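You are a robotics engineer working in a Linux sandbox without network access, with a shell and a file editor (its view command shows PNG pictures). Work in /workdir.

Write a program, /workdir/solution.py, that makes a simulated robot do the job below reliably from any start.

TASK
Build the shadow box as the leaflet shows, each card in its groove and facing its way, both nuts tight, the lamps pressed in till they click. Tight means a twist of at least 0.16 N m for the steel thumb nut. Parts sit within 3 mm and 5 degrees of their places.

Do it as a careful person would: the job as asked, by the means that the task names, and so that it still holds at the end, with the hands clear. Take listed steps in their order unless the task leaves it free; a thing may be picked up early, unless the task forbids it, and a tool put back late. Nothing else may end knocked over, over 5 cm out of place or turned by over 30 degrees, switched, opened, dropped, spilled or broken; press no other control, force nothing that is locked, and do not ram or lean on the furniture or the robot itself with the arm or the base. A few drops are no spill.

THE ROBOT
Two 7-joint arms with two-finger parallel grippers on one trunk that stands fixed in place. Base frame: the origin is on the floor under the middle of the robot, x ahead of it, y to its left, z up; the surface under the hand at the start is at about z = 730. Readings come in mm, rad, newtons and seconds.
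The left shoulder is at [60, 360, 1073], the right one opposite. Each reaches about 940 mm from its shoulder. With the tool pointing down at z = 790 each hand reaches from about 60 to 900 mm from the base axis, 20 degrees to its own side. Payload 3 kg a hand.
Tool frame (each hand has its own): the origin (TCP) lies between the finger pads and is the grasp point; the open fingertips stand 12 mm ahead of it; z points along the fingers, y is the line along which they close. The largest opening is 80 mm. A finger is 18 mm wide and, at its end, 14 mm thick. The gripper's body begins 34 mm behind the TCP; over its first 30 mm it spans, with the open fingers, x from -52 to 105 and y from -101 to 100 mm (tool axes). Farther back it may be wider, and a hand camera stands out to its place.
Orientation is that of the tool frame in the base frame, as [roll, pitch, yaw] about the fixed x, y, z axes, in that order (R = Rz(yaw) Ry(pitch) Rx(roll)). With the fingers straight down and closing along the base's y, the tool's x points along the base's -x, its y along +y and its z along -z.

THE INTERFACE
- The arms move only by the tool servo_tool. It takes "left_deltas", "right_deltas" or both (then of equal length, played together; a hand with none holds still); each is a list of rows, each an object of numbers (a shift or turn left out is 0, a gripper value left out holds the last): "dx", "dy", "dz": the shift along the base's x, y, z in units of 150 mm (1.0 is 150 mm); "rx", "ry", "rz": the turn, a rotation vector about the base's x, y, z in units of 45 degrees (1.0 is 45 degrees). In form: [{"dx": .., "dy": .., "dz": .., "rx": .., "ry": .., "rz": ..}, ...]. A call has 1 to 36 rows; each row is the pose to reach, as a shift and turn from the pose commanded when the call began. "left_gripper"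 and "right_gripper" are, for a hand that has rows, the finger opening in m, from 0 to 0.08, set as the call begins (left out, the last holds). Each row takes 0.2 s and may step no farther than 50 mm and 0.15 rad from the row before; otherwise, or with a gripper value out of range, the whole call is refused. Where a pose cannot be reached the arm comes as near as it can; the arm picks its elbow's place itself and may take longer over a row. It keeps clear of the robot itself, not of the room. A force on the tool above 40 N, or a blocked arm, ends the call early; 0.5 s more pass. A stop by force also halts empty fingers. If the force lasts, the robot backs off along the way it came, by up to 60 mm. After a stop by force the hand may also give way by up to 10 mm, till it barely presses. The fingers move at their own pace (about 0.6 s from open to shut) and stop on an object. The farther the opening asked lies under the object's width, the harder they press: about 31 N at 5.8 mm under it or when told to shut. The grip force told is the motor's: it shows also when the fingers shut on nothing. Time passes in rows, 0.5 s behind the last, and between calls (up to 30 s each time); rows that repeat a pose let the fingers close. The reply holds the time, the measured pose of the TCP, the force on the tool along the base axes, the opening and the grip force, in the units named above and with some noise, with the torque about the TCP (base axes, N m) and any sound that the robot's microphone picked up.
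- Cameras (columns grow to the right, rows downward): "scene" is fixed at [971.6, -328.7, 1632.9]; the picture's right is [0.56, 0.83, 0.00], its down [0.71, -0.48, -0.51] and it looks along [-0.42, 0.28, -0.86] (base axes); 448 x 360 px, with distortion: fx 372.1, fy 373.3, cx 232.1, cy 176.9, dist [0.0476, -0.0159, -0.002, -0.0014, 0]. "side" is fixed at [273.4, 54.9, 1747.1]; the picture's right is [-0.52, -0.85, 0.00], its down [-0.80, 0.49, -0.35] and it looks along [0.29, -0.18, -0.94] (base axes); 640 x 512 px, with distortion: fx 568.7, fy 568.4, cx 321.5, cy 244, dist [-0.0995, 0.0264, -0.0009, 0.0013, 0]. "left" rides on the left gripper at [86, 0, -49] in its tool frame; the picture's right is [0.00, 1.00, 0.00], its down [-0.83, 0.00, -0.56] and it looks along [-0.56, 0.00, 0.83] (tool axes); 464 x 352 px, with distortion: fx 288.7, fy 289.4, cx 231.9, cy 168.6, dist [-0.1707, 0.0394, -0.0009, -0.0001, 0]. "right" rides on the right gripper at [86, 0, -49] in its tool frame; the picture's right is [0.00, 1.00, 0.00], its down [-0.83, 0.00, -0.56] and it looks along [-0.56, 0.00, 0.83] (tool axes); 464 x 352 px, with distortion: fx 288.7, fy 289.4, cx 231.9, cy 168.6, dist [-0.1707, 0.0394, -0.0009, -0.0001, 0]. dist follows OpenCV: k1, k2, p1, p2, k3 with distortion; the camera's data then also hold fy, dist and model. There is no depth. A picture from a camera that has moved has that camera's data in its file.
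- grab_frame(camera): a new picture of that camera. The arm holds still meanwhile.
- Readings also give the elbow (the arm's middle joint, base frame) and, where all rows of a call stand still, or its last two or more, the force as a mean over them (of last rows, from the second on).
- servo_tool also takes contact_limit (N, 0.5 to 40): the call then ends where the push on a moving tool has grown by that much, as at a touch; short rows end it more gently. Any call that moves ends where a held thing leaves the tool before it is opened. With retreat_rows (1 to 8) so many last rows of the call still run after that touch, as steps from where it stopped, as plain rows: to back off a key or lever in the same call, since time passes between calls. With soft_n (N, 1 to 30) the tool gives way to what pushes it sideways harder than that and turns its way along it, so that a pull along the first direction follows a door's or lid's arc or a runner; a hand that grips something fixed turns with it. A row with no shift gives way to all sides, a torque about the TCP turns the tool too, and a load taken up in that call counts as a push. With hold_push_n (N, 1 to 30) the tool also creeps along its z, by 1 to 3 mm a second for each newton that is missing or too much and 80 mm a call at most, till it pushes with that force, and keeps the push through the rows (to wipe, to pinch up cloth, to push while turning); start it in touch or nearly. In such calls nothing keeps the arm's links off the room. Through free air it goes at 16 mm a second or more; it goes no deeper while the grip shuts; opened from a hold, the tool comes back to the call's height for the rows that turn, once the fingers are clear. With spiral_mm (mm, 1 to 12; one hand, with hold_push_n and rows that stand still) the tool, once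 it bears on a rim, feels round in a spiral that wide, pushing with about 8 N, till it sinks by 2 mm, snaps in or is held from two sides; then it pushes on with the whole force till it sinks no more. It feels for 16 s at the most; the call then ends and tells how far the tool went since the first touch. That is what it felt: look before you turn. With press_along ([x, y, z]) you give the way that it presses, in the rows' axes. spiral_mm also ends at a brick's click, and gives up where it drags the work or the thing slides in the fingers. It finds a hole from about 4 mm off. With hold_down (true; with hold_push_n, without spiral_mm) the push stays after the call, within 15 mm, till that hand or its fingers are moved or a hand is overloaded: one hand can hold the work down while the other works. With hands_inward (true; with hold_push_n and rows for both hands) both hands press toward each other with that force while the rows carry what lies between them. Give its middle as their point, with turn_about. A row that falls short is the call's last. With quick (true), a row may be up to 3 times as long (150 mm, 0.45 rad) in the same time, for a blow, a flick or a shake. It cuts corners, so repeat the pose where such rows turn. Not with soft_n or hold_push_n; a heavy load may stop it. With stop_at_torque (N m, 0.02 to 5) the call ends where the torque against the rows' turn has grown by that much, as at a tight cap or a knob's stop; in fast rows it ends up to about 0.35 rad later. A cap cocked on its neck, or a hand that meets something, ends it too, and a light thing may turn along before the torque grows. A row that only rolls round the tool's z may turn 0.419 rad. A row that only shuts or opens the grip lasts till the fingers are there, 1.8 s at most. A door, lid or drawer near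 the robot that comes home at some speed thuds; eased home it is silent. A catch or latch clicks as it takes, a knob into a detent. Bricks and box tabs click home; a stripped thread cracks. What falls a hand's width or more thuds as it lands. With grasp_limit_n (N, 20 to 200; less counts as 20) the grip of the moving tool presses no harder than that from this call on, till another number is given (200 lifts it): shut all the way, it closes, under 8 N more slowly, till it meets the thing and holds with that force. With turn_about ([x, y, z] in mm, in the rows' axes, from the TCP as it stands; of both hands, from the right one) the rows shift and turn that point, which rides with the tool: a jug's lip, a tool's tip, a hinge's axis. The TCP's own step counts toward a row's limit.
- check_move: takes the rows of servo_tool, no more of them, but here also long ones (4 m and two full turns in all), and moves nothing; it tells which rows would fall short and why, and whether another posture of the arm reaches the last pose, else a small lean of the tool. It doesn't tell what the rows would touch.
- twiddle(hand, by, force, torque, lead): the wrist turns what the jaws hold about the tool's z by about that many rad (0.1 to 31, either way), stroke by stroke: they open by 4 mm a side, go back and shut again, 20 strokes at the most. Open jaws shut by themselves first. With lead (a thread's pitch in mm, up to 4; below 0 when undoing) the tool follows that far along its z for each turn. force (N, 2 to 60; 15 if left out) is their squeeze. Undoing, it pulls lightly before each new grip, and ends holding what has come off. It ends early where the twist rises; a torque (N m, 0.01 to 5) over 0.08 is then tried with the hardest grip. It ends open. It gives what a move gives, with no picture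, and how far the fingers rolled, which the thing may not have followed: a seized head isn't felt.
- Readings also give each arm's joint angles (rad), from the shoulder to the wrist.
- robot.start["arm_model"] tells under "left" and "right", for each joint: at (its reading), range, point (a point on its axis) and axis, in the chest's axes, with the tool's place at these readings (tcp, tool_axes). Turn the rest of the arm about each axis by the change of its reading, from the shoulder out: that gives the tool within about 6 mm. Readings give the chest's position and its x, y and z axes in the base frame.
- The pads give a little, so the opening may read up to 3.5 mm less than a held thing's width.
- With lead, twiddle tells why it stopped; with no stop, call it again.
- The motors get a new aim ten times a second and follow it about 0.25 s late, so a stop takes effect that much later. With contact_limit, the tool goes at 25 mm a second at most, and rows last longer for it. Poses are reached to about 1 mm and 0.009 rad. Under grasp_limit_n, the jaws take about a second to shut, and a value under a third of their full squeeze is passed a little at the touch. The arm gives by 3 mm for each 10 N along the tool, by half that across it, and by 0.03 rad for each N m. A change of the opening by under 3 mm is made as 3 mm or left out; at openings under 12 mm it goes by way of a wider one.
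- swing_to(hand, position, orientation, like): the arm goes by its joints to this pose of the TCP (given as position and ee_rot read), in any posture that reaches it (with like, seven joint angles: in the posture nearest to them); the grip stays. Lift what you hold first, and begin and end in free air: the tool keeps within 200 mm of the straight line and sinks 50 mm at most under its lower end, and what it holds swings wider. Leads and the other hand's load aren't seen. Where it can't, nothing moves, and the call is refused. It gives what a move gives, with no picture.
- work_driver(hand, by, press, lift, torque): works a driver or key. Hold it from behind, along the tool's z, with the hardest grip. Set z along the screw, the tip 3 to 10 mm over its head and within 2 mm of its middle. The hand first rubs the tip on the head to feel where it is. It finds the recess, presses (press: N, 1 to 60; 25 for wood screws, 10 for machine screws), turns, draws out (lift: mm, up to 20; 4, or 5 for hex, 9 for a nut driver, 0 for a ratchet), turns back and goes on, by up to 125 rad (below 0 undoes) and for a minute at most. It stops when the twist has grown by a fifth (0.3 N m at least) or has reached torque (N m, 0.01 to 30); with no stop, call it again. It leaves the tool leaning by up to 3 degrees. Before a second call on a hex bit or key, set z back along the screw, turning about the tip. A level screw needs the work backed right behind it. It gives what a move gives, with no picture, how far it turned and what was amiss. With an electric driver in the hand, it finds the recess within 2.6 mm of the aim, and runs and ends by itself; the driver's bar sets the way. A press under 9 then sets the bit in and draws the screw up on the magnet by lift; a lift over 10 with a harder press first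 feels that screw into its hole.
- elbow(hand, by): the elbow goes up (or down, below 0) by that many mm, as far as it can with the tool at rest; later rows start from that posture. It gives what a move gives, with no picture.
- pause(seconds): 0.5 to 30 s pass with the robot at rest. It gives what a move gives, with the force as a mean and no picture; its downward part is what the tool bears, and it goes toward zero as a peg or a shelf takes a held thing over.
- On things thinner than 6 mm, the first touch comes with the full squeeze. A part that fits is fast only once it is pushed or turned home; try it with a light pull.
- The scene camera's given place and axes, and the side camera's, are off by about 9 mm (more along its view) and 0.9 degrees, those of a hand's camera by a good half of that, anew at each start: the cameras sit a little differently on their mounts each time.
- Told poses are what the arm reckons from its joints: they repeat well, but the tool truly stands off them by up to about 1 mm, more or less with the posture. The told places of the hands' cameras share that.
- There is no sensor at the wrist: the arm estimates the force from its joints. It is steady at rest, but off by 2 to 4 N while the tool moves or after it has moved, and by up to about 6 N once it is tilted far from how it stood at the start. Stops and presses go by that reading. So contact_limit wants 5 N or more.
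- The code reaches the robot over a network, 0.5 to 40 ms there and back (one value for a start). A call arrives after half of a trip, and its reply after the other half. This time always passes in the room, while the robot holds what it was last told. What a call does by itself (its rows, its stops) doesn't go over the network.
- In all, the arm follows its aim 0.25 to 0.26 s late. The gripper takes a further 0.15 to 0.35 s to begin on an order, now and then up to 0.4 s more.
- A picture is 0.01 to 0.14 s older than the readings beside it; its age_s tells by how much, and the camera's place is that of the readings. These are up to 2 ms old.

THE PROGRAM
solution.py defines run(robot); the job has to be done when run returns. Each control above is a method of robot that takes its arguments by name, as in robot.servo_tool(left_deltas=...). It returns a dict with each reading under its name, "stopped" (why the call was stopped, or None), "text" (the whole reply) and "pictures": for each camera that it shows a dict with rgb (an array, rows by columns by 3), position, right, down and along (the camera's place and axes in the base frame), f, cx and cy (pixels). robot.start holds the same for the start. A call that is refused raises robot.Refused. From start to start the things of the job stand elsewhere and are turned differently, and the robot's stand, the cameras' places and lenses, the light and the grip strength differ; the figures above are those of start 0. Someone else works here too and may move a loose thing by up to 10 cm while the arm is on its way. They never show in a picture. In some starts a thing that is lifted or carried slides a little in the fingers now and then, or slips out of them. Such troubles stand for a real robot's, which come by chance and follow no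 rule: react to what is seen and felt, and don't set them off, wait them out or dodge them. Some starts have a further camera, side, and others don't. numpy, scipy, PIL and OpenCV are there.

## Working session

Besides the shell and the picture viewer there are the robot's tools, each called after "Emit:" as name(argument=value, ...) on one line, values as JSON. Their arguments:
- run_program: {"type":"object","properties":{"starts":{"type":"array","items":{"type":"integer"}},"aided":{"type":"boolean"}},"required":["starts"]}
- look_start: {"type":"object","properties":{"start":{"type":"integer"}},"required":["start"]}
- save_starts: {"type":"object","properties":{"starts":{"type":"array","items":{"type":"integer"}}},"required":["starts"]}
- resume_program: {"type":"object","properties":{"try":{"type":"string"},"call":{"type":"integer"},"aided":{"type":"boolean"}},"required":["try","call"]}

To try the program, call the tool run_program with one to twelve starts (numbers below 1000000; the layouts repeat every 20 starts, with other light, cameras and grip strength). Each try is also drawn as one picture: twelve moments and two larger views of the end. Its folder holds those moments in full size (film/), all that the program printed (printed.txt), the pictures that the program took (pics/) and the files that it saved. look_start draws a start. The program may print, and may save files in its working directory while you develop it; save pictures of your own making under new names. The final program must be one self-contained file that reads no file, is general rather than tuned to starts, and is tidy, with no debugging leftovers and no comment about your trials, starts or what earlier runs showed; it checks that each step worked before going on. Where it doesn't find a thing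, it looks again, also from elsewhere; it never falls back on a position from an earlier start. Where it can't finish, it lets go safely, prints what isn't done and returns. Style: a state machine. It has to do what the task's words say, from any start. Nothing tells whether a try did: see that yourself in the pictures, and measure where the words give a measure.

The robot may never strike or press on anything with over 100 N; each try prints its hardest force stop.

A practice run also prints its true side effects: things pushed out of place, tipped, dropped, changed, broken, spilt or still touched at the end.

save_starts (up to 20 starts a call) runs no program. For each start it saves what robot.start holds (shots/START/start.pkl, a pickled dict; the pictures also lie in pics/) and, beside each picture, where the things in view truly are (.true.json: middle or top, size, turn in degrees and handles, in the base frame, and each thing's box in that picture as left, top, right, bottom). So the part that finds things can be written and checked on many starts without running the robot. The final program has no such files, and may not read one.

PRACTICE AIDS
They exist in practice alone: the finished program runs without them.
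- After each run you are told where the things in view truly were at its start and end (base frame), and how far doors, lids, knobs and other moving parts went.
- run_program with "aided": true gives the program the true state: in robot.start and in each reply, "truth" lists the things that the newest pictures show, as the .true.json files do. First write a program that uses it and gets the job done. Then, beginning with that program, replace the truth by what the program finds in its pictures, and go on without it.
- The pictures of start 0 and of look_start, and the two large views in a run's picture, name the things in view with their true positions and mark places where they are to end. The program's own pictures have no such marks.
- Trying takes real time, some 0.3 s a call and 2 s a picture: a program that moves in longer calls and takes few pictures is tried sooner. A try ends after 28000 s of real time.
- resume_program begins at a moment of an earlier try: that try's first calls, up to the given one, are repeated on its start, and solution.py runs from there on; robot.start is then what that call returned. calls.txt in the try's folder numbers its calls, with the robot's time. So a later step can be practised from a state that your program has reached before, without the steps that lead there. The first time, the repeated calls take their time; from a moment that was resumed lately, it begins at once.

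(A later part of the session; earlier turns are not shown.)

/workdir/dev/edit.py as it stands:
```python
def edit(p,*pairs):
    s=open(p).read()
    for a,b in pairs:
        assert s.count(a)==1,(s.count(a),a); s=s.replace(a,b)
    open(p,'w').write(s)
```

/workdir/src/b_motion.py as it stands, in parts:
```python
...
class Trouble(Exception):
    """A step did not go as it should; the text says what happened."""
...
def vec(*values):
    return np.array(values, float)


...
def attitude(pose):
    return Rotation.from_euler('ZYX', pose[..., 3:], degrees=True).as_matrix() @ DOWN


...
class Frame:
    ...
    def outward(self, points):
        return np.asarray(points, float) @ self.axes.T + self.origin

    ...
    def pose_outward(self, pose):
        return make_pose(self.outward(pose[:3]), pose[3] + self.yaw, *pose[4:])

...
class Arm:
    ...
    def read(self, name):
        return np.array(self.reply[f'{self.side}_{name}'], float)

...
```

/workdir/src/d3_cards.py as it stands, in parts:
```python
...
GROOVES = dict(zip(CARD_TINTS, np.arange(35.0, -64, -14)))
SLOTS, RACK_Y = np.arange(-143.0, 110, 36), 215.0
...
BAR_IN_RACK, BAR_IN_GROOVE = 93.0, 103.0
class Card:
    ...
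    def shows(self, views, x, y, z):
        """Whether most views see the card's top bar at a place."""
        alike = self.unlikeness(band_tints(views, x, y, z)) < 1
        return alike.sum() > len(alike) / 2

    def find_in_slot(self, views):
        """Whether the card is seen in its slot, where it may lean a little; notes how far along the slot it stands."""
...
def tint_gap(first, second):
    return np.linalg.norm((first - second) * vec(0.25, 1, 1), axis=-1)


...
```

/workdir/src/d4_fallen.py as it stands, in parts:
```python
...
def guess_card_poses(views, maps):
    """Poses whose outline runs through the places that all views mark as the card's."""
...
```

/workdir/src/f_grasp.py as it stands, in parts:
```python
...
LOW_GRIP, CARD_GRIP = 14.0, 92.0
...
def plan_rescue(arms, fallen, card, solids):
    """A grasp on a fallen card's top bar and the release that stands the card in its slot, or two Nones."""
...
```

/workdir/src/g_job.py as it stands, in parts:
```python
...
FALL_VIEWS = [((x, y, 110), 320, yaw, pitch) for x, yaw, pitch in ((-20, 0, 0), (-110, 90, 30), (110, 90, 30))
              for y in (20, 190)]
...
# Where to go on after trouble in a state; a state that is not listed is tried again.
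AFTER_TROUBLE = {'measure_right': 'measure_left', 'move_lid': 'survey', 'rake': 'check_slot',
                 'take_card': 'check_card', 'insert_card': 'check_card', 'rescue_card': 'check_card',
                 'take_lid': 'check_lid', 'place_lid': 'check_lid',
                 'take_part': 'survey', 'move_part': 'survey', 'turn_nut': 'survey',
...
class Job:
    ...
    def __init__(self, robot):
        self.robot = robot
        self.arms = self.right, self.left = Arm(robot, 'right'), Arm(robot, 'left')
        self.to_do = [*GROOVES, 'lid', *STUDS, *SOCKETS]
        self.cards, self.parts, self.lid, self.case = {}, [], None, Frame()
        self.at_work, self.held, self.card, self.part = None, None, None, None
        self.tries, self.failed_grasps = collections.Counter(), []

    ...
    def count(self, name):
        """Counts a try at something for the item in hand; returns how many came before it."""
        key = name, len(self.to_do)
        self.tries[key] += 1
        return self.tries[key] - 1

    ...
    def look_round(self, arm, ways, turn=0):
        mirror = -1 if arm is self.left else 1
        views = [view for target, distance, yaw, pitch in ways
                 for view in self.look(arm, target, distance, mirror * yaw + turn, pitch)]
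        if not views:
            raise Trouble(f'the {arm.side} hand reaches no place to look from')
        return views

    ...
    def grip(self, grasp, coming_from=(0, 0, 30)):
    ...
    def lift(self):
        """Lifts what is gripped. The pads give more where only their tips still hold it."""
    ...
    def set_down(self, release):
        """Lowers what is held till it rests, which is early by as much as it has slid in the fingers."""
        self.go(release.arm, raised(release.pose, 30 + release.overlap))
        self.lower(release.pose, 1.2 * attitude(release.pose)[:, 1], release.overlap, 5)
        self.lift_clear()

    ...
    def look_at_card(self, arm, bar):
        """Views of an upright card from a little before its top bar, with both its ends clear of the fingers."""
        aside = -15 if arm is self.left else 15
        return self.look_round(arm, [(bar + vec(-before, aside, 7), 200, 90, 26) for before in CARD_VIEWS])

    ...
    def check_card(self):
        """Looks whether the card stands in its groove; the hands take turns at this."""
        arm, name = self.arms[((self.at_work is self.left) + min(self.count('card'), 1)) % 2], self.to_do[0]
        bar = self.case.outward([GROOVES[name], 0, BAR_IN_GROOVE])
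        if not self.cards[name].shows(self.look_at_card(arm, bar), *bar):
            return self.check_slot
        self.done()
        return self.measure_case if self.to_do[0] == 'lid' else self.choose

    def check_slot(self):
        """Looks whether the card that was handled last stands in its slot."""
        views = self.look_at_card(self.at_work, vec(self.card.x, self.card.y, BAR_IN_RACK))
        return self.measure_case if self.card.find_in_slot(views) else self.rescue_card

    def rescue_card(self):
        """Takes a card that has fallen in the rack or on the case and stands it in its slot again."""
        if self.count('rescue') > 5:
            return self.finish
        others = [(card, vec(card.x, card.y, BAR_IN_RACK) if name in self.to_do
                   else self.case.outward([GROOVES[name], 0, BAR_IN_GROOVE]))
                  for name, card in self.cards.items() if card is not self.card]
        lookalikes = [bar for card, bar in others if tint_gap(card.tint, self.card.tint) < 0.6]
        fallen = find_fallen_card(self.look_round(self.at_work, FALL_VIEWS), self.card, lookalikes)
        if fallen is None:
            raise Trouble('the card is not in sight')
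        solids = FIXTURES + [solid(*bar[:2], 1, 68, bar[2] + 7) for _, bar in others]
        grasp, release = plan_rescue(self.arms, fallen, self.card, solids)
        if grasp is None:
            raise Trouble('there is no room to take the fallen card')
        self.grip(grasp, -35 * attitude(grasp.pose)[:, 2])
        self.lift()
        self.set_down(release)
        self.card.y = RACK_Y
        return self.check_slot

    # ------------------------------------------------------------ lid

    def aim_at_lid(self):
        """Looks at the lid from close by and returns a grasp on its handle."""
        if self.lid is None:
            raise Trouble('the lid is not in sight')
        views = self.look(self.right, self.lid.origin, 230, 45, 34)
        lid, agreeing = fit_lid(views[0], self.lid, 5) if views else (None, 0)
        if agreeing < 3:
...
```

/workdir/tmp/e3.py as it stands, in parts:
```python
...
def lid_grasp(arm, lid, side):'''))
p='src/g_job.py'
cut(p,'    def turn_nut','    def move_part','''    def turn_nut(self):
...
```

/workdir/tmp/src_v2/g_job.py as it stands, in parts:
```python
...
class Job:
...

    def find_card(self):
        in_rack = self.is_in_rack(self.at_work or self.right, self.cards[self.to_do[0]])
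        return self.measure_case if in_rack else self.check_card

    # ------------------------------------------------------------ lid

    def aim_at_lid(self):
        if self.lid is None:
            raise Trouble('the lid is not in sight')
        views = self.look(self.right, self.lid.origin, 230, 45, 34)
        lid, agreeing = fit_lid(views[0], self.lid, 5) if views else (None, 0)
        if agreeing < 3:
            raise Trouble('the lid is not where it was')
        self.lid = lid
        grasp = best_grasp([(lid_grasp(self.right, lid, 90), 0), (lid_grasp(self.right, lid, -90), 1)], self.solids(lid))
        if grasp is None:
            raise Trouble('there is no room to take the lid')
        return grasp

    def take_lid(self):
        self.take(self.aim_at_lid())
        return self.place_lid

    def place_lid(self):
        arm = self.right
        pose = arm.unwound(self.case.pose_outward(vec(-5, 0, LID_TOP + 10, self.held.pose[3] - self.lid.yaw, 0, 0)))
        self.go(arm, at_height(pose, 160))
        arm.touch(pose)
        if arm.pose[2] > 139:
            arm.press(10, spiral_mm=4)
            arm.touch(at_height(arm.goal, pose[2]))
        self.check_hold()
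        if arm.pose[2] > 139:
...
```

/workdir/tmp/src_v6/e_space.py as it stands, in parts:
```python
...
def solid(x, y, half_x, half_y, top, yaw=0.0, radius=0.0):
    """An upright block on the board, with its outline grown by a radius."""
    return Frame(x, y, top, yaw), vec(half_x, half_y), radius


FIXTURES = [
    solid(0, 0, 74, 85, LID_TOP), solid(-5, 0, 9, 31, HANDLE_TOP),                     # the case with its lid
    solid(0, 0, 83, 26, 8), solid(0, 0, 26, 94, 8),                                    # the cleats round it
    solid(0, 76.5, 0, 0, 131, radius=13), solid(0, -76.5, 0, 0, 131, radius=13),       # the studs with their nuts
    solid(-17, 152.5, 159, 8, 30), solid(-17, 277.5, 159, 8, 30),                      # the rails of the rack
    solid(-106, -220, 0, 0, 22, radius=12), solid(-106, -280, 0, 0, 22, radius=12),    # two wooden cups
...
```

```bash
cd /workdir; cat src/d3_cards.py src/d4_fallen.py src/f_grasp.py
```

```text
# ---------------------------------------------------------------- telling the cards apart

# In the order of the leaflet, back groove first. A tint holds the logarithms of brightness, red over
# green and blue over green, less their means over the eight cards.
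CARD_TINTS = {'blue card': (-0.52, -0.35, 0.64), 'gold card': (0.23, 0.34, -0.77), 'grey card': (0.19, 0.08, 0.11),
              'teal card': (-0.26, -1.05, 0.11), 'green card': (-0.35, -0.67, -0.31), 'red card': (-0.70, 1.46, 0.13),
              'white card': (0.70, 0.11, 0.01), 'pane': (0.70, 0.07, 0.08)}
GROOVES = dict(zip(CARD_TINTS, np.arange(35.0, -64, -14)))
SLOTS, RACK_Y = np.arange(-143.0, 110, 36), 215.0

# The height of a card's plain top bar when it stands in the rack and in its groove.
BAR_IN_RACK, BAR_IN_GROOVE = 93.0, 103.0


class Card:
    """A card's place in the rack and the tint it shows there."""

    def __init__(self, x, tint):
        self.x, self.y, self.tint = x, RACK_Y, tint
        self.depth = (tint[1:] ** 2).sum()

    def unlikeness(self, tints):
        """Below 1 for the tints that pass for the card's. A deep colour changes more with the light."""
        return tint_gap(tints, self.tint) / (0.3 + self.depth / 4)

    def shows(self, views, x, y, z):
        """Whether most views see the card's top bar at a place."""
        alike = self.unlikeness(band_tints(views, x, y, z)) < 1
        return alike.sum() > len(alike) / 2

    def find_in_slot(self, views):
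        """Whether the card is seen in its slot, where it may lean a little; notes how far along the slot it stands."""
        _, x, y = max(match_side_bars(views, self.x + lean, self.y) for lean in range(-4, 5))
        if not self.shows(views, x, y, BAR_IN_RACK):
            return False
        self.y = y
        return True


def tint_of(rgb):
    red, green, blue = np.moveaxis(np.log(rgb + 2), -1, 0)
    return np.stack([(red + green + blue) / 3, red - green, blue - green], -1)


def band_tints(views, x, y, z):
    """The tints seen along a level band of an upright card; one row for each view that sees it well."""
    points = plane([x], y + np.arange(-52, 53, 4), z)[0] + vec(0, 0, 1) * np.array([-2, 0, 2])[:, None, None]
    rows = []
    for view in views:
        toward = view.position - points[1].mean(0)
        rgb, free = view.sample(points + vec(np.sign(toward[0]), 0, 0))
        if free.mean() > 0.5 and 0.15 < abs(toward[0]) / toward[2] < 2:
            rows.append(tint_of(np.median(rgb[free], 0)))
    return np.array(rows).reshape(-1, 3)


def tint_gap(first, second):
    return np.linalg.norm((first - second) * vec(0.25, 1, 1), axis=-1)


def match_cards(views):
    """The cards in the rack by their names; None where they cannot be told apart."""
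    rows = [band_tints(views, x, RACK_Y, BAR_IN_RACK) for x in SLOTS]
    if not all(map(len, rows)):
        return None
    tints = np.array([row.mean(0) for row in rows])
    gaps = tint_gap(np.array(list(CARD_TINTS.values()))[:, None], tints - tints.mean(0))
    cards, slots = linear_sum_assignment(gaps ** 2)
    if gaps[cards, slots].max() > 0.6:
        return None
    return {name: Card(SLOTS[k], tints[k]) for name, k in zip(CARD_TINTS, slots)}


def match_side_bars(views, x, y):
    """The best score for a card in the rack with its top at x, and that card's x and y.

    Its side bars have the tint of its top bar, and what flanks them has not.
    """
    ys, out = y + np.arange(-110, 110.1, 0.5), np.abs(np.arange(-74, 74.1, 0.5))
    bars, flanks = np.abs(out - 63.5) < 3.5, np.abs(np.abs(out - 63.5) - 7.5) < 2
    score = 0
    for view in views:
        face = x + np.sign(view.position[0] - x)
        rgb, free = view.sample(np.concatenate([plane([face], ys, BAR_IN_RACK + up) for up in range(-18, 3, 2)]))
        tints = tint_of(cv2.GaussianBlur(rgb, (0, 0), 1.0))
        unlike = np.tanh(tint_gap(tints[:5], np.median(tints[-3:, 140:-140], (0, 1))) / 0.3)
        score += np.correlate(np.where(free[:5], unlike, 0.5).mean(0), flanks / flanks.sum() - bars / bars.sum())
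    return score.max(), x, ys[len(out) // 2 + score.argmax()]


# ---------------------------------------------------------------- finding a fallen card

def card_outline(poses, grow):
    """Points round a card's edge, for each pose of a hand that would hold the middle of its top bar."""
    points = [(u, 0, v) for v, count in ((-8 - grow, 14), (92 + grow, 7)) for u in np.linspace(-62, 62, count)]
    points += [(side * (68 + grow), 0, v) for side in (1, -1) for v in np.linspace(-2, 84, 7)]
    return poses[:, None, :3] + np.array(points) @ attitude(poses).transpose(0, 2, 1)


def card_map(view, card, lookalikes):
    """High where a picture has a card's tint; a colourless card also has to stand out from its surroundings."""
    tints = tint_of(cv2.GaussianBlur(view.rgb, (0, 0), 0.8))
    around = tint_of(cv2.medianBlur(view.rgb.astype(np.uint8), 31).astype(np.float32))
    standing_out = np.tanh(16 * ((tints - around) ** 2).sum(-1) + 4 * card.depth)
    image = (np.exp(-card.unlikeness(tints) ** 4) * standing_out * view.free).astype(np.float32)
    for top in lookalikes:
        corners = top + np.array([(0, -63.5, -88), (0, -63.5, 0), (0, 63.5, 0), (0, 63.5, -88)])
        bars = np.linspace(corners[:-1], corners[1:], 6, axis=1).reshape(-1, 3)
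        cv2.polylines(image, [np.round(view.project(bars)).astype(np.int32)], False, 0, 9)
    return image


def guess_card_poses(views, maps):
    """Poses whose outline runs through the places that all views mark as the card's."""
    low, cell = vec(-200, -120, 0), 4.0
    grid = low + cell * np.moveaxis(np.indices((90, 115, 56)), 0, -1)
    total, seen = 0, 0
    for view, image in zip(views, maps):
        pixels = view.project(grid)
        free = View.pick(view.free, pixels)
        total += free * np.log(View.pick(cv2.GaussianBlur(cv2.dilate(image, disc(3)), (0, 0), 2), pixels) + 0.1)
        seen += free
    space = np.exp(total / np.maximum(seen, 1)) * (seen > 2)
    tops = np.argwhere((space == ndimage.maximum_filter(space, 2)) & (grid[..., 2] > 70))
    tops = tops[np.argsort(-space[tuple(tops.T)])[:600]]
    turns = np.array(list(itertools.product([0], [0], [0], range(50, 131, 8), range(-48, 49, 8), range(-40, 41, 10))))
    steps, padded = np.round(card_outline(turns, -4) / cell).astype(int), np.pad(space, 30)
    scores = np.array([padded[tuple((top + 30 + steps).T)].mean(0) for top in tops])
    best = np.argsort(-scores.max(1))[:60]
    return np.c_[grid[tuple(tops[best].T)], turns[scores[best].argmax(1), 3:]]


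def find_fallen_card(views, card, lookalikes):
    """The pose for gripping the middle of a card's top bar, or None.

    The card has to stand on its lower edge or on a lower corner; its scene tells which side is up.
    """
    maps = [card_map(view, card, lookalikes) for view in views]
    poses, chance = guess_card_poses(views, maps), np.random.default_rng(0)
    for step, blur in ((6, 3), (4, 3), (4, 2), (3, 2), (2, 1.5), (2, 1), (1, 1), (1, 0.7), (0.5, 0.7)):
        tries = np.r_[poses[None], poses + step * chance.normal(size=(80, *poses.shape))]
        inside, outside = (card_outline(tries.reshape(-1, 6), grow) for grow in (-4, 4))
        images = [cv2.GaussianBlur(image, (0, 0), blur) for image in maps]
        scores = np.mean([View.pick(image, view.project(inside)) - View.pick(image, view.project(outside))
                          for view, image in zip(views, images)], (0, 2)).reshape(len(tries), -1)
        poses = tries[scores.argmax(0), np.arange(len(poses))]
    pose = poses[scores.max(0).argmax()]
    rows = pose[:3] + plane(np.arange(-54, 55, 4), [13, 71], 0)[..., [0, 2, 1]] @ attitude(pose).T
    sky, ground = np.mean([View.pick(image, view.project(rows)) for view, image in zip(views, maps)], (0, 1))
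    return pose if scores.max() > 0.15 and sky < 3 * ground else None


# ---------------------------------------------------------------- planning grasps

# The heights at which the hand travels, and how far over a thing's underside it grips.
LEVEL, CARD_LEVEL = 185.0, 236.0
LOW_GRIP, CARD_GRIP = 14.0, 92.0
LAMP_TILT = 45.0
SORTING_PLACE = vec(60, -215, 0)


class Grasp:
    """A way to take a thing.

    It holds the arm and its pose, the thing's width, the opening beforehand, the level to carry at,
    and how far the fingers reach down over the thing.
    """

    def __init__(self, arm, pose, width, opening, level=LEVEL, overlap=12.0):
        self.arm, self.pose, self.width, self.opening = arm, arm.unwound(pose), width, opening
        self.level, self.overlap = level, overlap

    def at(self, pose):
        return Grasp(self.arm, pose, self.width, self.opening, self.level, self.overlap)

    def room(self, solids):
        return hand_room(self.pose, self.opening, solids)

    def straddles(self, part):
        """Whether the open fingers come down beside a part without touching it."""
        fingers = finger_points(self.opening) @ attitude(self.pose).T + self.pose[:3]
        return distance_to(fingers, part.solids()).min() > 1.5

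    def in_reach(self, solids):
        return all(reachable(self.arm, pose, solids) for pose in (self.pose, at_height(self.pose, self.level)))

    def fits(self, solids, room=3.0):
        return self.room(solids) >= room and self.in_reach(solids)


def low_pose(at, yaw, pitch):
    """The pose with the pads round a point and the fingertips just over the board."""
    tilt = np.radians(abs(pitch))
    pose = make_pose(vec(*at[:2], 2 + 12 * np.cos(tilt) + 9 * np.sin(tilt)), yaw, pitch)
    return shifted(pose, -3 * attitude(pose)[:, 2] * vec(1, 1, 0))


def working_grasps(arm, part):
    """Grasps from which a part goes straight into the box.

    A nut is taken upright. A lamp is taken leaning over its head, so that its stem points down
    once the hand leans as far the other way.
    """
    if part.kind == 'lamp':
        return [Grasp(arm, low_pose(part.at, part.yaw + 180, LAMP_TILT), 22, 34)]
    return [Grasp(arm, low_pose(part.at, yaw, 0), 25, 37) for yaw in range(0, 360, 10)]


def other_grasps(arm, part):
    """Grasps that are only good for moving a part into the open, each with what speaks against it.

    A lamp may be taken end to end, by its head or by its stem.
    """
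    if part.kind == 'nut':
        ways = [(0, turn, 25, 37, 0) for turn in range(0, 360, 10)]
    else:
        ways = [(10, side + skew, 40, 50 + abs(skew) / 4, 6 + abs(skew) / 4)
                for side in (90, -90) for skew in (0, 18, -18)]
        ways += [(along, end + skew, width, opening + abs(skew) / 4, cost + abs(skew) / 6)
                 for along, width, opening, cost in ((0, 22, 34, 0), (0, 22, 29, 2.5), (6, 22, 31, 3), (22, 9.5, 19, 4),
                                                     (22, 9.5, 29, 4.5), (27, 9.5, 19, 6))
                 for end in (0, 180) for skew in (0, 15, -15, 30, -30, 42, -42)]
    choices = [(Grasp(arm, low_pose(part.at + along * heading(part.yaw), part.yaw + turn, pitch), width, opening),
                cost + abs(pitch) / 12)
               for along, turn, width, opening, cost in ways for pitch in (0, 12, -12, 24, -24, -32, 35, 45, 50)]
    return [(grasp, cost) for grasp, cost in choices if grasp.straddles(part)]


def best_grasp(choices, solids):
    rooms = [grasp.room(solids) for grasp, _ in choices]
    for k in np.argsort([cost - min(room, 10) for room, (_, cost) in zip(rooms, choices)], kind='stable'):
        if rooms[k] >= 2 and choices[k][0].in_reach(solids):
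            return choices[k][0]
    return None


def plan_grasp(arms, part, solids, failed=()):
    """The best grasp on a part, or None, and whether the part can go straight into the box from it.

    A grasp that is like two of the failed poses is left out.
    """
    def best(choices):
        return best_grasp([(grasp, cost) for grasp, cost in choices
                           if sum(np.abs(grasp.pose - pose).max() < 14 for pose in failed) < 2], solids)

    for arm in arms:
        grasp = best((way, abs(way.pose[3] - arm.middle_yaw(way.pose)) / 90) for way in working_grasps(arm, part))
        if grasp and grasp.room(solids) >= 5:
            return grasp, True
        grasp = best(other_grasps(arm, part))
        if grasp:
            return grasp, False
    return None, False


def easy_to_take(arms, part, solids):
    grasp, _ = plan_grasp(arms, part, solids)
    return grasp is not None and grasp.room(solids) >= 4


def plan_set_down(grasp, part, worker, solids):
    """A free place for a held part, if may be one where the worker can take it for the box.

    Returns the release and the part as it will lie.
    """
    in_hand = 90 * np.round((part.yaw - grasp.pose[3]) / 90)
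    offset = (part.at - grasp.pose[:3]) @ about_z(grasp.pose[3])
    places = plane(np.arange(-160, 121, 20), np.arange(-295, 66, 20), 0).reshape(-1, 3)
    places = sorted(places[distance_to(places, solids) > 40], key=lambda place: np.linalg.norm(place - SORTING_PLACE))
    second_best = []
    for place, turn in itertools.product(places, (0, -30, 30, -60, 60, 180, 150, -150, -90, 90, 120, -120)):
        moved = Part(part.kind, place, 105 + turn)
        yaw = moved.yaw - in_hand
        release = grasp.at(make_pose(place - about_z(yaw) @ offset, yaw, grasp.pose[4]))
        if release.fits(solids, 8):
            if any(second.fits(solids, 8) for second in working_grasps(worker, moved)):
                return release, moved
            second_best.append((release, moved))
    return second_best[0] if second_best else (None, None)


def plan_turn_over(arm, nut, solids):
    """Three poses that turn a nut over, or None where there is no room for them.

    It is taken leaning far one way and let go leaning the other way, which stands it on its rim
    10 mm behind. Taken once more and let go like that, it tips onto its hub.
    """
    def grasp(at, yaw, pitch):
        return Grasp(arm, low_pose(at, yaw, pitch), 25, 33)

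    yaws = arm.middle_yaw(nut.at) + vec(*sorted(range(-180, 180, 10), key=abs))
    first = best_grasp([(grasp(nut.at, yaw, 50), 0) for yaw in yaws], solids)
    for yaw in yaws:
        release, second = grasp(nut.at + 10 * heading(yaw), yaw, -32), grasp(nut.at, yaw, 20)
        if first and release.fits(solids) and second.fits(solids):
            return first, release, second
    return None


def card_grasp(arm, card):
    """The grasp on a card's top bar. The hand keeps this yaw, so the card goes in facing as it stood in the rack."""
    pose = vec(card.x, card.y, CARD_GRIP, 90 if arm.side == 'right' else -90, 0, 0)
    return Grasp(arm, pose, width=2, opening=20, level=CARD_LEVEL, overlap=20)


def plan_rescue(arms, fallen, card, solids):
    """A grasp on a fallen card's top bar and the release that stands the card in its slot, or two Nones."""
    choices, releases = [], {}
    for arm, along, tilt in itertools.product(arms, (0, 25, -25, 45, -45), (0, 20, -20)):
        turn = spin([0, np.radians(tilt), 0]) @ about_z(180 * (arm.side == 'left'))
        grasp, release = (Grasp(arm, pose_of(pose[:3] + along * attitude(pose)[:, 0], attitude(pose) @ turn),
                                width=2, opening=16, level=CARD_LEVEL + 50, overlap=20)
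                          for pose in (fallen, vec(card.x, RACK_Y, CARD_GRIP, 90, 0, 0)))
        if release.fits(solids) and hand_room(grasp.pose, 2, solids) > 0:
            choices.append((grasp, abs(along) / 15 + abs(tilt) / 10))
            releases[grasp] = release
    grasp = best_grasp(choices, solids)
    return grasp, releases.get(grasp)


def lid_grasp(arm, lid, side):
    return Grasp(arm, lid.pose_outward(vec(-5, 0, LOW_GRIP, side, 0, 0)), 16, 36)


def outline(frame, half_x, half_y):
    return frame.outward(box_edges((-half_x, half_x), (-half_y, half_y), (0, 0)))


def plan_lid_move(grasp, lid, solids):
    """A release that leaves the lid clear of the way out of the gap, and the lid as it will lie."""
    for x, yaw in itertools.product((60, 80, 40, 20, 0), (90, -90)):
        place = Frame(x, -250, 6, yaw)
        release = lid_grasp(grasp.arm, place, grasp.pose[3] - lid.yaw)
        if distance_to(outline(place, 73, 84) - vec(0, 0, 5), solids).min() > 4 and release.fits(solids):
            return release, place
    return None, None


def plan_stroke(arm, part, solids):
    """The poses of a stroke with a card that pushes a part out of the gap between the case and the leaflet.

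    The card is wider than the gap, so it stands slantwise, and the part drifts toward its trailing end.
    That end runs along the case and close round its corner. Where there is no room to start like that,
    the part is first pushed a little way with the opposite slant.
    """
    for slant, track in ((-53, [(127, 200), (127, -85), (118, -105), (118, -142), (85, -146), (61, -164)]),
                         (53, [(127, 200), (127, -40)])):
        back, track = heading(slant + 90)[:2], np.array(track, float)
        behind = 5 + max((block.outward(box_corners((-x, x), (-y, y), [0]))[:, :2] @ back).max() + radius
                         for block, (x, y), radius in part.solids())
        start = [np.interp(-behind, -track @ back, values) for values in track.T]
        stroke = [arm.unwound(vec(*point, CARD_GRIP + 7.5, slant % 180, 0, 0))
                  for point in (start, *track[track @ back < behind])]
        edge = outline(Frame(*start, 8.5, slant), 68, 1)
        if len(stroke) > 1 and distance_to(edge, solids).min() > 0 and all(reachable(arm, p, solids) for p in stroke):
            return stroke
    return None


def plan_lamp_entry(grasp, part, socket, solids):
    """The pose at which a held lamp stands upright with its stem 12 mm deep in a socket."""
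    head = (part.at + vec(0, 0, 11) - grasp.pose[:3]) @ attitude(grasp.pose)
    choices = []
    for yaw in range(0, 360, 5):
        pose = make_pose(socket + vec(0, 0, 18), yaw, -LAMP_TILT)
        choices.append((grasp.at(shifted(pose, -attitude(pose) @ head)), abs(wrap(yaw - 115)) / 30))
    return best_grasp(choices, solids)


def plan_view(arm, target, distance, yaw, pitch, solids):
    """A pose in reach that looks at a point, as near to the wanted way of looking as may be."""
    changes = itertools.product((0, 20, -20, 45, -45, 90, -90, 135, -135, 180), (0, -8, 8, -16, 16, -24), (0, 50, 100))
    for turn, lift, farther in sorted(changes, key=lambda c: abs(c[0]) / 20 + abs(c[1]) / 6 + c[2] / 30):
        pose = arm.unwound(viewpoint(target, distance + farther, yaw + turn, pitch + lift))
        if hand_room(pose, 80, solids) > 22 and Grasp(arm, pose, 0, 80, max(pose[2], LEVEL)).in_reach(solids):
            return pose
    return None
```

```bash
cd /workdir; cat dev/ex_drop.py; echo ------; cat dev/ex_flip.py; echo ------; cat dev/spy.py; echo -----; cat dev/watch.py; cat dev/res.py; cat src/e_space.py
```

```text
class Stop(Exception): pass
DROPPED=[]; RNG=[]
def _truth(j,name,tag):
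    t=[u for u in j.robot.find(name.split()[0]) if u['size'][1]==2]
    print(tag,name,[(j.right.frame.inward(u['centre']).round(0).tolist(),u['yaw'],u['tilt']) for u in t])
_ins=Job.insert_card
def insert_card(j):
    name=j.to_do[0]
    if name in DROPPED: return _ins(j)
    DROPPED.append(name); f=RNG[0].uniform(0,0.8); f+=0.35*(f>0.45); a=j.held.arm
    at_rim=j.case.pose_outward(vec(GROOVES[name],0,RIM+CARD_GRIP,*j.held.pose[3:])); p0=a.goal; p1=at_height(at_rim,CARD_LEVEL)
    g=min(f,1); a.move(p0+(p1-p0)*max(g-0.25,0.001))
    a.try_move(p0+(p1-p0)*min(g+0.15,1),raised(p0+(p1-p0)*min(g+0.15,1),-10*(f>1)+0.1),grip=14); j.held=None
    raise Trouble(f'DROP {name} {a.side} f={f:.2f}')
Job.insert_card=insert_card
_ff=find_fallen_card
JOB=[]
def find_fallen_card(v,c,l):
    p=_ff(v,c,l); j=JOB[0]; name=[k for k,u in j.cards.items() if u is c][0]
    _truth(j,name,f' found {p is not None and (p[:3]+42*attitude(p)[:,2],p[3:])} true'.replace('array','')); 
    if p is None and j.tries['rescue',len(j.to_do)]>1: raise Stop
    return p
_pr=plan_rescue
def plan_rescue(*a):
    g=_pr(*a)
    if g[0] is None and JOB[0].tries['rescue',len(JOB[0].to_do)]>1: raise Stop
    return g
def _done(j):
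    _truth(j,j.to_do.pop(0),'DONE')
    if len(DROPPED)>=4: raise Stop
Job.done=_done
def go(robot):
    robot.states=[]; robot.log=open('states.txt','w'); LOG.append(robot.log); j=Job(robot); JOB.append(j)
    seed=int(abs(robot.start['right_position'][0]*10+robot.start['left_position'][1]*10))+SEED; RNG.append(np.random.default_rng(seed))
    names=list(GROOVES); first=int(RNG[0].integers(0,8)); j.to_do=names[first:]+names[:first]+j.to_do[8:]
    try: j.run(j.find_case)
    except Stop: pass
    finally: pickle.dump(_dump(j),open('job.pkl','wb')); pickle.dump(robot.states,open('states.pkl','wb'))
SEED=1
------
_lud=Job.lies_upside_down
def go(robot):
    robot.states=[]; robot.log=open('states.txt','w'); LOG.append(robot.log); j=Job(robot)
    seed=int(abs(robot.start['right_position'][0]*10+robot.start['left_position'][1]*10)); rng=np.random.default_rng(seed)
    s=j.find_case
    while s.__name__ not in('clear_gap','choose'): s=s()
    arm=j.right
    def truth(tag,at=None,name='nut'):
        ts=robot.find(name)
        if at is not None: ts=sorted(ts,key=lambda t:np.linalg.norm((arm.frame.inward(t['centre'])-at)[:2]))[:1]
        print(tag,[(arm.frame.inward(t['centre']).round(1).tolist(),t['tilt'],t['yaw']) for t in ts])
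    def feel(part):
        g,w=plan_grasp([arm],part,j.solids(part))
        j.go(arm,raised(g.pose,30),grip=19); b=arm.blocked(g.pose,7,2); print('  feel',w,b,round(arm.pose[2]-12,1)); arm.move(raised(g.pose,30))
    try:
        nuts=[p for p in j.parts if p.kind=='nut' and plan_grasp([arm],p,j.solids(p))[1]]
        nuts.sort(key=lambda p: not plan_turn_over(arm,p,j.solids(p)))
        part=j.part=nuts[0]; j.look_closely(part); truth('start',part.at); feel(part)
        if not plan_turn_over(arm,part,j.solids(part)):
            j.start_on_part(plan_grasp([arm],part,j.solids(part))[0],False); j.move_part(); part=j.part=j.parts[0]; j.look_closely(part); print('moved',part.at)
        for k in range(2):
            j.turn_nut(); j.look_closely(part); truth(f'turn{k} seen {part.at[:2]}',part.at); feel(part)
        j.lift_clear()
    except Exception as e:
        print('NUT',repr(e)); j.lift_clear()
        try: j.look(arm,part.at+vec(0,0,11),190,arm.goal[3],34); truth('after',part.at)
        except Exception: pass
    names=list(GROOVES); first=int(rng.integers(0,8)); j.to_do=names[first:]+names[:first]+j.to_do[8:]
    drops=[]
    for f in (rng.uniform(0.6,1.15),rng.uniform(0.0,0.6)):
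        name=j.to_do[0]
        try:
            j.take_card(); a=j.held.arm
            at_rim=j.case.pose_outward(vec(GROOVES[name],0,RIM+CARD_GRIP,*j.held.pose[3:])); p0=a.goal; p1=at_height(at_rim,CARD_LEVEL)
            g=min(f,1); a.move(p0+(p1-p0)*max(g-0.25,0.001))
            a.try_move(p0+(p1-p0)*min(g+0.15,1),raised(p0+(p1-p0)*min(g+0.15,1),-10*(f>1)+0.1),grip=14); j.held=None
            a.move(at_height(a.goal,290))
            robot.tag='drop_'+name.replace(' ','')
            for y,yaw in ((0,90),(0,0),(130,90),(215,90),(215,0),(0,-90)):
                for x in((-70,70) if yaw==90 else (0,)):
                    pose=plan_view(a,vec(x,y,110),330,yaw,26,j.solids())
                    if pose is not None and pose[2]>255:
                        way=route(a,pose,j.solids(),260)
                        if way:
                            try: a.move(*way,grip=80)
                            except OutOfReach: pass
                            a.picture()
            t=robot.find(name.split()[0])
            print('DROP',name,a.side,round(f,2),'slot',j.cards[name].x,'groove',GROOVES[name],[(a.frame.inward(u['centre']).round(0).tolist(),{k:v for k,v in u.items() if k not in('centre','name','box')}) for u in t])
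            a.move(at_height(a.goal,290))
        except Exception as e: print('CARD',name,repr(e)); j.held=None
        j.to_do.append(j.to_do.pop(0))
        globals()['LEVEL']=260.0
    pickle.dump(_dump(j),open('job.pkl','wb'))
------

# ---------------------------------------------------------------- practice only
import pickle
np.set_printoptions(precision=1,suppress=True,linewidth=170)
class Spy:
    def __init__(s,r):
        s.r=r; s.start=r.start; s.Refused=r.Refused; s.last=r.start; s.n=0; s.things={}; s.shots=[]; s.tag=''; s.note(r.start)
    def note(s,o):
        if 'clock' in o: s.last=o
        seen={}
        for t in o.get('truth') or []: seen.setdefault(t['name'],[]).append(t)
        for n,ts in seen.items():
            old=s.things.get(n,[])
            if ('nut' in n or 'lamp' in n) and len(ts)==1 and old:
                far=max(old,key=lambda t:np.linalg.norm(np.array(t['centre'])-ts[0]['centre']))
                if np.linalg.norm(np.array(far['centre'])-ts[0]['centre'])>15: ts=ts+[far]
            s.things[n]=ts
    def find(s,name): return [t for n,ts in s.things.items() if name in n for t in ts]
    def save(s): pickle.dump(s.shots,open('shots.pkl','wb'))
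    def __getattr__(s,k):
        if k=='log': raise AttributeError(k)
        f=getattr(s.r,k)
        def g(**a):
            o=f(**a); s.n+=1; s.note(o)
            if k=='grab_frame': s.shots.append(dict(name=s.tag,n=s.n,cam=a['camera'],pic=o['pictures'][a['camera']],truth=o.get('truth'),read={k:v for k,v in s.last.items() if k not in('pictures','truth')}))
            if k!='grab_frame' and hasattr(s,'log'):
                h='left' if 'left_deltas' in a or a.get('hand')=='left' else 'right'
                s.log.write(f"      {s.n} {k[:5]} {h[0]} t{o['clock']} {o[h+'_position']} w{o[h+'_width']} F{o[h+'_contact_force']} {o.get('heard') or ''} {o['stopped'] or ''}\n")
            if o.get('heard'): print('HEARD',s.n,o['clock'],o['heard'])
            return o
        return g
def st(arm,tag=''):
    print(tag,'#',arm.robot.n,'t',arm.reply['clock'],arm.pose,'F',arm.read('contact_force'),'T',np.round(arm.read('torque'),3).tolist(),'w',arm.width,'g',arm.read('grip_force'),'|',arm.reply['stopped'])
def snap(arm,tag,cam=None):
    arm.robot.tag=tag; return arm.robot.grab_frame(camera=cam or arm.side)
def tell(robot,frame,name):
    print('   ',name,[(frame.inward(t['centre']),t['tilt'],t['yaw']) for t in robot.find(name)])
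def run(robot):
    robot=Spy(robot)
    try: go(robot)
    finally: robot.save()
-----
# logs every state, tags pictures, stores the job's state for resuming
def _wrap(name):
    f=getattr(Job,name)
    def g(self):
        r=self.robot; r.tag=name+'_'+(self.to_do[0].replace(' ','') if self.to_do else '')
        r.states.append(dict(n=r.n,state=name,blob=_dump(self)))
        r.log.write(f"{r.n} t{r.last['clock']:.0f} real{time.time()-T0:.0f} {name} {self.to_do[:1]}\n"); r.log.flush()
        return f(self)
    g.__name__=name; setattr(Job,name,g)
def _dump(j):
    F=lambda f: None if f is None else [*f.origin.tolist(),float(f.yaw)]
    P=lambda p: None if p is None else [p.kind,p.at.tolist(),float(p.yaw)]
    h=j.held
    return dict(arms=[(F(a.frame),a.mount_error.tolist()) for a in j.arms],to_do=list(j.to_do),cards={k:(float(c.x),c.tint.tolist(),float(c.y)) for k,c in (j.cards or {}).items()},card=next((k for k,c in (j.cards or {}).items() if c is j.card),None),
        parts=[P(p) for p in j.parts],lid=F(j.lid),case=F(j.case),at=j.at_work and j.at_work.side,part=P(j.part),
        held=h and [h.arm.side,h.pose.tolist(),h.width,h.opening,h.level,h.overlap])
def _card(x,t,y=215.,h=True):
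    c=Card(x,vec(*t)); c.y=y; return c
def _load(j,b):
    F=lambda f: None if f is None else Frame(*f)
    P=lambda p: None if p is None else Part(p[0],vec(*p[1]),p[2])
    for a,(f,e) in zip(j.arms,b['arms']): a.frame,a.mount_error=F(f),vec(*e)
    j.to_do=b['to_do']; j.cards={k:_card(*v) for k,v in b['cards'].items()}; j.parts=[P(p) for p in b['parts']]
    j.card=j.cards.get(b.get('card'))
    j.lid,j.case,j.part=F(b['lid']),F(b['case']),P(b['part']); j.at_work=b['at'] and getattr(j,b['at'])
    h=b['held']; j.held=h and Grasp(getattr(j,h[0]),vec(*h[1]),*h[2:])
import inspect,time
T0=time.time()
for _n,_f in list(vars(Job).items()):
    if inspect.isfunction(_f) and list(inspect.signature(_f).parameters)==['self'] and _n not in('run','park','holding','check_hold','done','solids_on_board','aim_at_lid','choose','lift'): _wrap(_n)
RESUME=None
LOG=[]
def note(*a): LOG[0].write('   > '+' '.join(str(x) for x in a)+'\n'); LOG[0].flush()
_ft=Job.feel_top
def _feel(self,at,e):
    t=_ft(self,at,e); note('top',at,e,t and round(t,2)); return t
Job.feel_top=_feel
_sh=Card.shows
def _shows(self,v,x,y,z):
    note('tint',round(x),round(y,1),z,np.round(tint_gap(band_tints(v,x,y,z),self.tint).astype(float),2).tolist()); return _sh(self,v,x,y,z)
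Card.shows=_shows
_tk=Job.grip
def _take(self,g,*a):
    note('take',g.arm.side,g.pose,'w',g.width,'o',g.opening,'room',round(g.room(self.solids(self.lid if g.width==16 else None)),1)); return _tk(self,g,*a)
Job.grip=_take
_sd=Job.set_down
def _down(self,g):
    note('down',g.pose); return _sd(self,g)
Job.set_down=_down
_fp=find_parts
def find_parts(v,s):
    P=_fp(v,s); note('parts',len(v),[(p.kind,*np.round(p.at[:2],1).tolist(),round(p.yaw),round(float(p.score),2)) for p in P]); return P
_fe=fit_case
def fit_case(*a):
    f=_fe(*a); note('edges',f.frame.origin,round(f.frame.yaw,2),f.mount_error,f.agreeing,round(f.share,2)); return f
_fb=find_board
def find_board(*a):
    f,sc=_fb(*a); note('board',f.origin,f.yaw,round(float(sc),2)); return f,sc
_mc=match_cards
def match_cards(v):
    c=_mc(v)
    if c:
        t=np.array([k.tint for k in c.values()]); note('cards',[float(k.x) for k in c.values()]==[109,1,-107,-35,73,-143,-71,37],np.round((t[7]-t[6]).astype(float),2).tolist(),np.round(tint_gap(np.array(list(CARD_TINTS.values())),t-t.mean(0)),2).max())
    return c
_rc=Job.recover
def _rec(self,state):
    import sys; note('TROUBLE',state.__name__,sys.exc_info()[1]); return _rc(self,state)
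Job.recover=_rec
Job.done=lambda self: self.to_do.pop(0)
def go(robot):
    robot.states=[]; robot.log=open('states.txt','w'); LOG.append(robot.log); j=Job(robot); j.first=j.find_case
    try:
        if RESUME:
            robot.n=RESUME['n']; _load(j,RESUME['blob']); j.first=getattr(j,RESUME['state'])
        j.run(j.first)
    finally: pickle.dump(robot.states,open('states.pkl','wb'))
# res.py RUN N : builds solution.py that resumes at the state that began after call N
import sys,pickle,glob,os
run=glob.glob(f'/workdir/runs/{sys.argv[1]}*')[0]
s=[s for s in pickle.load(open(run+'/states.pkl','rb')) if s['n']==int(sys.argv[2])][-1]
if len(sys.argv)>3: s['state']=sys.argv[3]
open('/workdir/tmp/resume.py','w').write('RESUME='+repr(s).replace('np.float64','float')+'\n')
os.system('/workdir/mk.sh dev/spy.py dev/watch.py tmp/resume.py'); print(run,s['n'],s['state'],s['blob']['to_do'][:1])


# ---------------------------------------------------------------- room for the hand

def box_edges(x, y, z, spacing=7.0):
    ticks = [np.linspace(a, b, int(abs(b - a) / spacing) + 2) for a, b in (x, y, z)]
    points = np.stack(np.meshgrid(*ticks, indexing='ij'), -1).reshape(-1, 3)
    return points[((points == vec(x[0], y[0], z[0])) | (points == vec(x[1], y[1], z[1]))).sum(1) >= 2]


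def finger_points(opening):
    half = opening / 2
    return np.vstack([box_edges(x, (side * (half + y[0]), side * (half + y[1])), z, 5) for side in (1, -1)
                      for x, y, z in (((-9, 9), (0, 14), (-8, 12)), ((-10, 10), (10, 26), (-34, -22)))])


def body_points():
    """The gripper's body, its camera and the wrist, in tool axes."""
    outline = np.array([(28, -91), (71, -65), (94, -49), (106, -67), (83, -82)], float)
    camera = [(x, y, z) for a, b in zip(outline, outline[1:]) for x, z in np.linspace(a, b, 5) for y in (-13, 0, 13)]
    wrist = [(44 * np.cos(a), 44 * np.sin(a), z) for a in np.linspace(0, 2 * np.pi, 16, endpoint=False)
             for z in np.linspace(-107, -250, 7)]
    blocks = [box_edges((-20, 20), (-103, 103), (-107, -34), 10), box_edges((-7, 7), (-103, 103), (-34, -34), 10),
              box_edges((-52, -28), (-16, 16), (-80, -44)), box_edges((-30, 30), (-90, 90), (-150, -110), 20)]
    return np.vstack([*blocks, camera, wrist])


BODY = body_points()


def solid(x, y, half_x, half_y, top, yaw=0.0, radius=0.0):
    """An upright block on the board, with its outline grown by a radius."""
    return Frame(x, y, top, yaw), vec(half_x, half_y), radius


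FIXTURES = [
    solid(0, 0, 74, 85, LID_TOP), solid(-5, 0, 9, 31, HANDLE_TOP),                     # the case with its lid
    solid(0, 0, 83, 26, 8), solid(0, 0, 26, 94, 8),                                    # the cleats round it
    solid(0, 76.5, 0, 0, 131, radius=13), solid(0, -76.5, 0, 0, 131, radius=13),       # the studs with their nuts
    solid(-17, 152.5, 159, 8, 30), solid(-17, 277.5, 159, 8, 30),                      # the rails of the rack
    solid(-106, -220, 0, 0, 22, radius=12), solid(-106, -280, 0, 0, 22, radius=12),    # two wooden cups
    solid(0, -640, 300, 305, 25), solid(166, -640, 25, 300, 50)]                       # the work beside the board
CARDS_IN_RACK = solid(-17, 215, 128, 69, 100)


def distance_to(points, solids):
    """How far each point stands off the solids and the leaflet."""
    x, y, z = np.moveaxis(points, -1, 0)
    gap = np.maximum.reduce([(169 + 0.577 * z - x) * 0.866, np.abs(y) - 210, z - 265])
    for frame, half, radius in solids:
        local = frame.inward(points)
        out = np.abs(local[..., :2]) - half
        beside = np.linalg.norm(np.maximum(out, 0), axis=-1) + np.minimum(out.max(-1), 0) - radius
        gap = np.minimum(gap, np.maximum(beside, local[..., 2]))
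    return gap


def hand_room(pose, opening, solids):
    """The least gap round the hand at a pose; the way straight up from it is at least as free."""
    axes = attitude(pose)
    body, fingers = BODY @ axes.T + pose[:3], finger_points(opening) @ axes.T + pose[:3]
    return min(distance_to(np.r_[body, fingers], solids).min(), body[:, 2].min() + 4)


def reachable(arm, pose, solids, least=0.1):
    """Whether the joints reach a pose with ease, with the forearm clear of everything."""
    joints = arm.joints(pose)
    if arm.linkage.margin(joints) < least:
        return False
    _, _, points, axes = arm.linkage.forward(joints)
    forearm = arm.frame.inward(np.r_[np.linspace(points[3], points[5], 5), points[5] + np.outer((-85, 85), axes[5])])
    return min(distance_to(forearm, solids).min(), forearm[:, 2].min()) > 68


def route(arm, pose, solids, level):
    """Waypoints to a pose: straight up to a level, across, straight down. None if there is no way."""
    start = arm.goal
    if np.abs(pose - start).max() < 2:
        return [pose]
    outward = (start[:2] + pose[:2]) / 2 - arm.frame.inward(arm.linkage.shoulder)[:2]
    comfort = outward * (520 / np.linalg.norm(outward) - 1)
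    for rise, detour in itertools.product((0, 50, 100), (None, 0, 0.5, 1)):
        way = [at_height(end, max(end[2], level + rise)) for end in (start, pose)]
        if detour is not None:
            middle = (way[0] + way[1]) / 2
            way.insert(1, make_pose(middle[:3] + detour * vec(*comfort, 0), middle[3]))
        between = [p for a, b in zip(way, way[1:]) for p in np.linspace(a, b, 7)[1:-1]] + way[1:]
        if all(hand_room(p, 80, solids) > 10 and reachable(arm, p, solids, 0.05) for p in between):
            return way + [pose]
    return None
```

```bash
cd /workdir; cat dev/edit.py; cat > tmp/e1.py <<'EOF'
import sys; sys.path.insert(0,'dev')
from edit import edit
edit('src/g_job.py',
("""AFTER_TROUBLE = {'measure_right': 'measure_left', 'move_lid': 'survey', 'rake': 'check_slot',
                 'take_card': 'check_card', 'insert_card': 'check_card', 'rescue_card': 'check_card',
""","""AFTER_TROUBLE = {'measure_right': 'measure_left', 'move_lid': 'survey', 'rake': 'find_card',
                 'take_card': 'find_card', 'insert_card': 'find_card', 'rescue_card': 'find_card',
"""),
("self.at_work, self.held, self.card, self.part = None, None, None, None",
 "self.at_work, self.held, self.card, self.part, self.rescue = None, None, None, None, None"),
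("""        if not self.cards[name].shows(self.look_at_card(arm, bar), *bar):
            return self.check_slot
""","""        if self.card is not self.cards[name] or not self.card.shows(self.look_at_card(arm, bar), *bar):
            return self.check_slot
"""),
("self.card.find_in_slot(views) else self.rescue_card","self.card.find_in_slot(views) else self.find_card"),
)
s=open('src/g_job.py').read()
a=s.index("    def rescue_card(self):"); b=s.index("    # ------------------------------------------------------------ lid")
s=s[:a]+'''    def find_card(self):
        """Looks over the rack and the case for the card that was handled last; it may have fallen."""
        if self.count('find') > 7:
            return self.finish
        in_slot = vec(self.card.x, self.card.y, CARD_GRIP, 90, 0, 0)
        in_groove = self.case.pose_outward(vec(GROOVES[self.to_do[0]], 0, BAR_IN_GROOVE - 1, 90, 0, 0))
        others = [(card, vec(card.x, card.y, BAR_IN_RACK) if name in self.to_do
                   else self.case.outward([GROOVES[name], 0, BAR_IN_GROOVE]))
                  for name, card in self.cards.items() if card is not self.card]
        lookalikes = [bar for card, bar in others if tint_gap(card.tint, self.card.tint) < 0.6]
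        pose = locate_card(self.look_round(self.at_work, FALL_VIEWS), self.card, lookalikes, [in_slot, in_groove])
        if pose is None or stands_like(pose, in_groove):
            return self.check_card
        if stands_like(pose, in_slot):
            self.card.y = pose[1]
            return self.check_slot
        solids = FIXTURES + [solid(*bar[:2], 1, 68, bar[2] + 7) for _, bar in others]
        self.rescue = plan_rescue(self.arms, pose, self.card, solids)
        if self.rescue is None:
            raise Trouble('there is no room to take the fallen card')
        return self.rescue_card

    def rescue_card(self):
        """Takes a card that has fallen in the rack or on the case and stands it in its slot again."""
        grasp, release = self.rescue
        self.grip(grasp, -35 * attitude(grasp.pose)[:, 2])
        self.lift()
        self.set_down(release)
        self.card.y = RACK_Y
        return self.check_slot

'''+s[b:]
open('src/g_job.py','w').write(s)
edit('src/f_grasp.py',
("and the release that stands the card in its slot, or two Nones.","and the release that stands the card in its slot, or None."),
("    return grasp, releases.get(grasp)\n","    return grasp and (grasp, releases[grasp])\n"))
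edit('src/d4_fallen.py',
('''def find_fallen_card(views, card, lookalikes):
    """The pose for gripping the middle of a card's top bar, or None.
''','''def locate_card(views, card, lookalikes, likely):
    """The pose for gripping the middle of a card's top bar, or None; the likely poses are among those tried.
'''),
("poses, chance = guess_card_poses(views, maps), np.random.default_rng(0)","poses, chance = np.r_[likely, guess_card_poses(views, maps)], np.random.default_rng(0)"))
open('src/d4_fallen.py','a').write('''

def stands_like(pose, upright):
    """Whether a card stands in the same slot or groove as an upright one, and as deep."""
    return np.all(np.abs(pose - upright)[[0, 2, 3, 4]] < vec(7, 6, 6, 6))
''')
EOF
python3 tmp/e1.py; cat tmp/dd.py; cat tmp/v14.py; ls runs | tail -30
```

```text
def edit(p,*pairs):
    s=open(p).read()
    for a,b in pairs:
        assert s.count(a)==1,(s.count(a),a); s=s.replace(a,b)
    open(p,'w').write(s)
exec(open('/workdir/dev/off.py').read())
import pickle,re,ast
sys.path.insert(0,'/workdir/dev'); from show import sheet,bright
def drops(pattern='033_*'):
    out=[]
    for run in sorted(glob.glob('/workdir/runs/'+pattern)):
        S=pickle.load(open(run+'/shots.pkl','rb')); J=pickle.load(open(run+'/job.pkl','rb'))
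        for tag in dict.fromkeys(s['name'] for s in S if s['name'].startswith('drop_')):
            ss=[s for s in S if s['name']==tag]; k=int(ss[0]['cam']=='left'); F=Frame(*J['arms'][k][0]); e=vec(*J['arms'][k][1])
            name=[n for n in GROOVES if n.replace(' ','')==tag[5:]][0]
            t=[t for s in ss for t in s['truth'] if name.split()[0] in t['name'] and t['size'][1]==2][-1]
            c=Card(J['cards'][name][0],vec(*J['cards'][name][1]))
            out.append(dict(run=run[-3:],name=name,card=c,J=J,views=[View(s['pic'],80,F,e) for s in ss],at=F.inward(t['centre']),yaw=t['yaw']-F.yaw,tilt=t['tilt'],z=np.array(t['foot_top_z'])-F.origin[2]))
    return out
import os; os.environ['OMP_NUM_THREADS']='1'; os.environ['OPENBLAS_NUM_THREADS']='1'
exec(open('/workdir/tmp/dd.py').read())
import time
class R: pass
r=R(); r.start=pickle.load(open('/workdir/shots/0/start.pkl','rb'))
D=drops()
for i,d in enumerate(D):
    gone=[e['name'] for e in D[:i+1] if e['run']==d['run']]
    others=[(vec(*v[1]),vec(v[0],215,93)) for k,v in d['J']['cards'].items() if k not in gone]
    t=time.time(); p=find_fallen_card(d['views'],d['card'],[b for c,b in others if tint_gap(c,d['card'].tint)<0.6])
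    if p is None: print(i,d['name'],None); continue
    c=p[:3]+42*attitude(p)[:,2]
    A=[Arm(r,'right'),Arm(r,'left')]
    for a,(f,e) in zip(A,d['J']['arms']): a.frame=Frame(*f)
    t1=time.time(); g,rel=plan_rescue(A,p,d['card'],FIXTURES+[solid(*b[:2],1,68,100) for _,b in others])
    M=[card_map(v,d['card'],[]) for v in d['views']]
    rows=[np.mean([View.pick(m,v.project(p[:3]+np.array([(u,0,z) for u in range(-54,55,4)])@attitude(p).T)[None]).mean() for v,m in zip(d['views'],M)]) for z in (-1,13,71,85)]
    print(i,d['name'],d['tilt'],p,f'err {np.linalg.norm(c-d["at"]):.1f} {t1-t:.1f}s {time.time()-t1:.1f}s',g and (g.arm.side,g.pose,rel.pose),np.round(rows,2).tolist(),flush=True)
031_start267
031_start268
031_start269
031_start270
031_start271
032_start267
033_start101
033_start102
033_start103
033_start104
033_start106
033_start107
033_start108
033_start109
033_start110
033_start112
033_start114
033_start119
034_start100
034_start101
034_start102
034_start103
034_start105
034_start106
034_start108
034_start109
034_start111
034_start112
034_start115
034_start119
```

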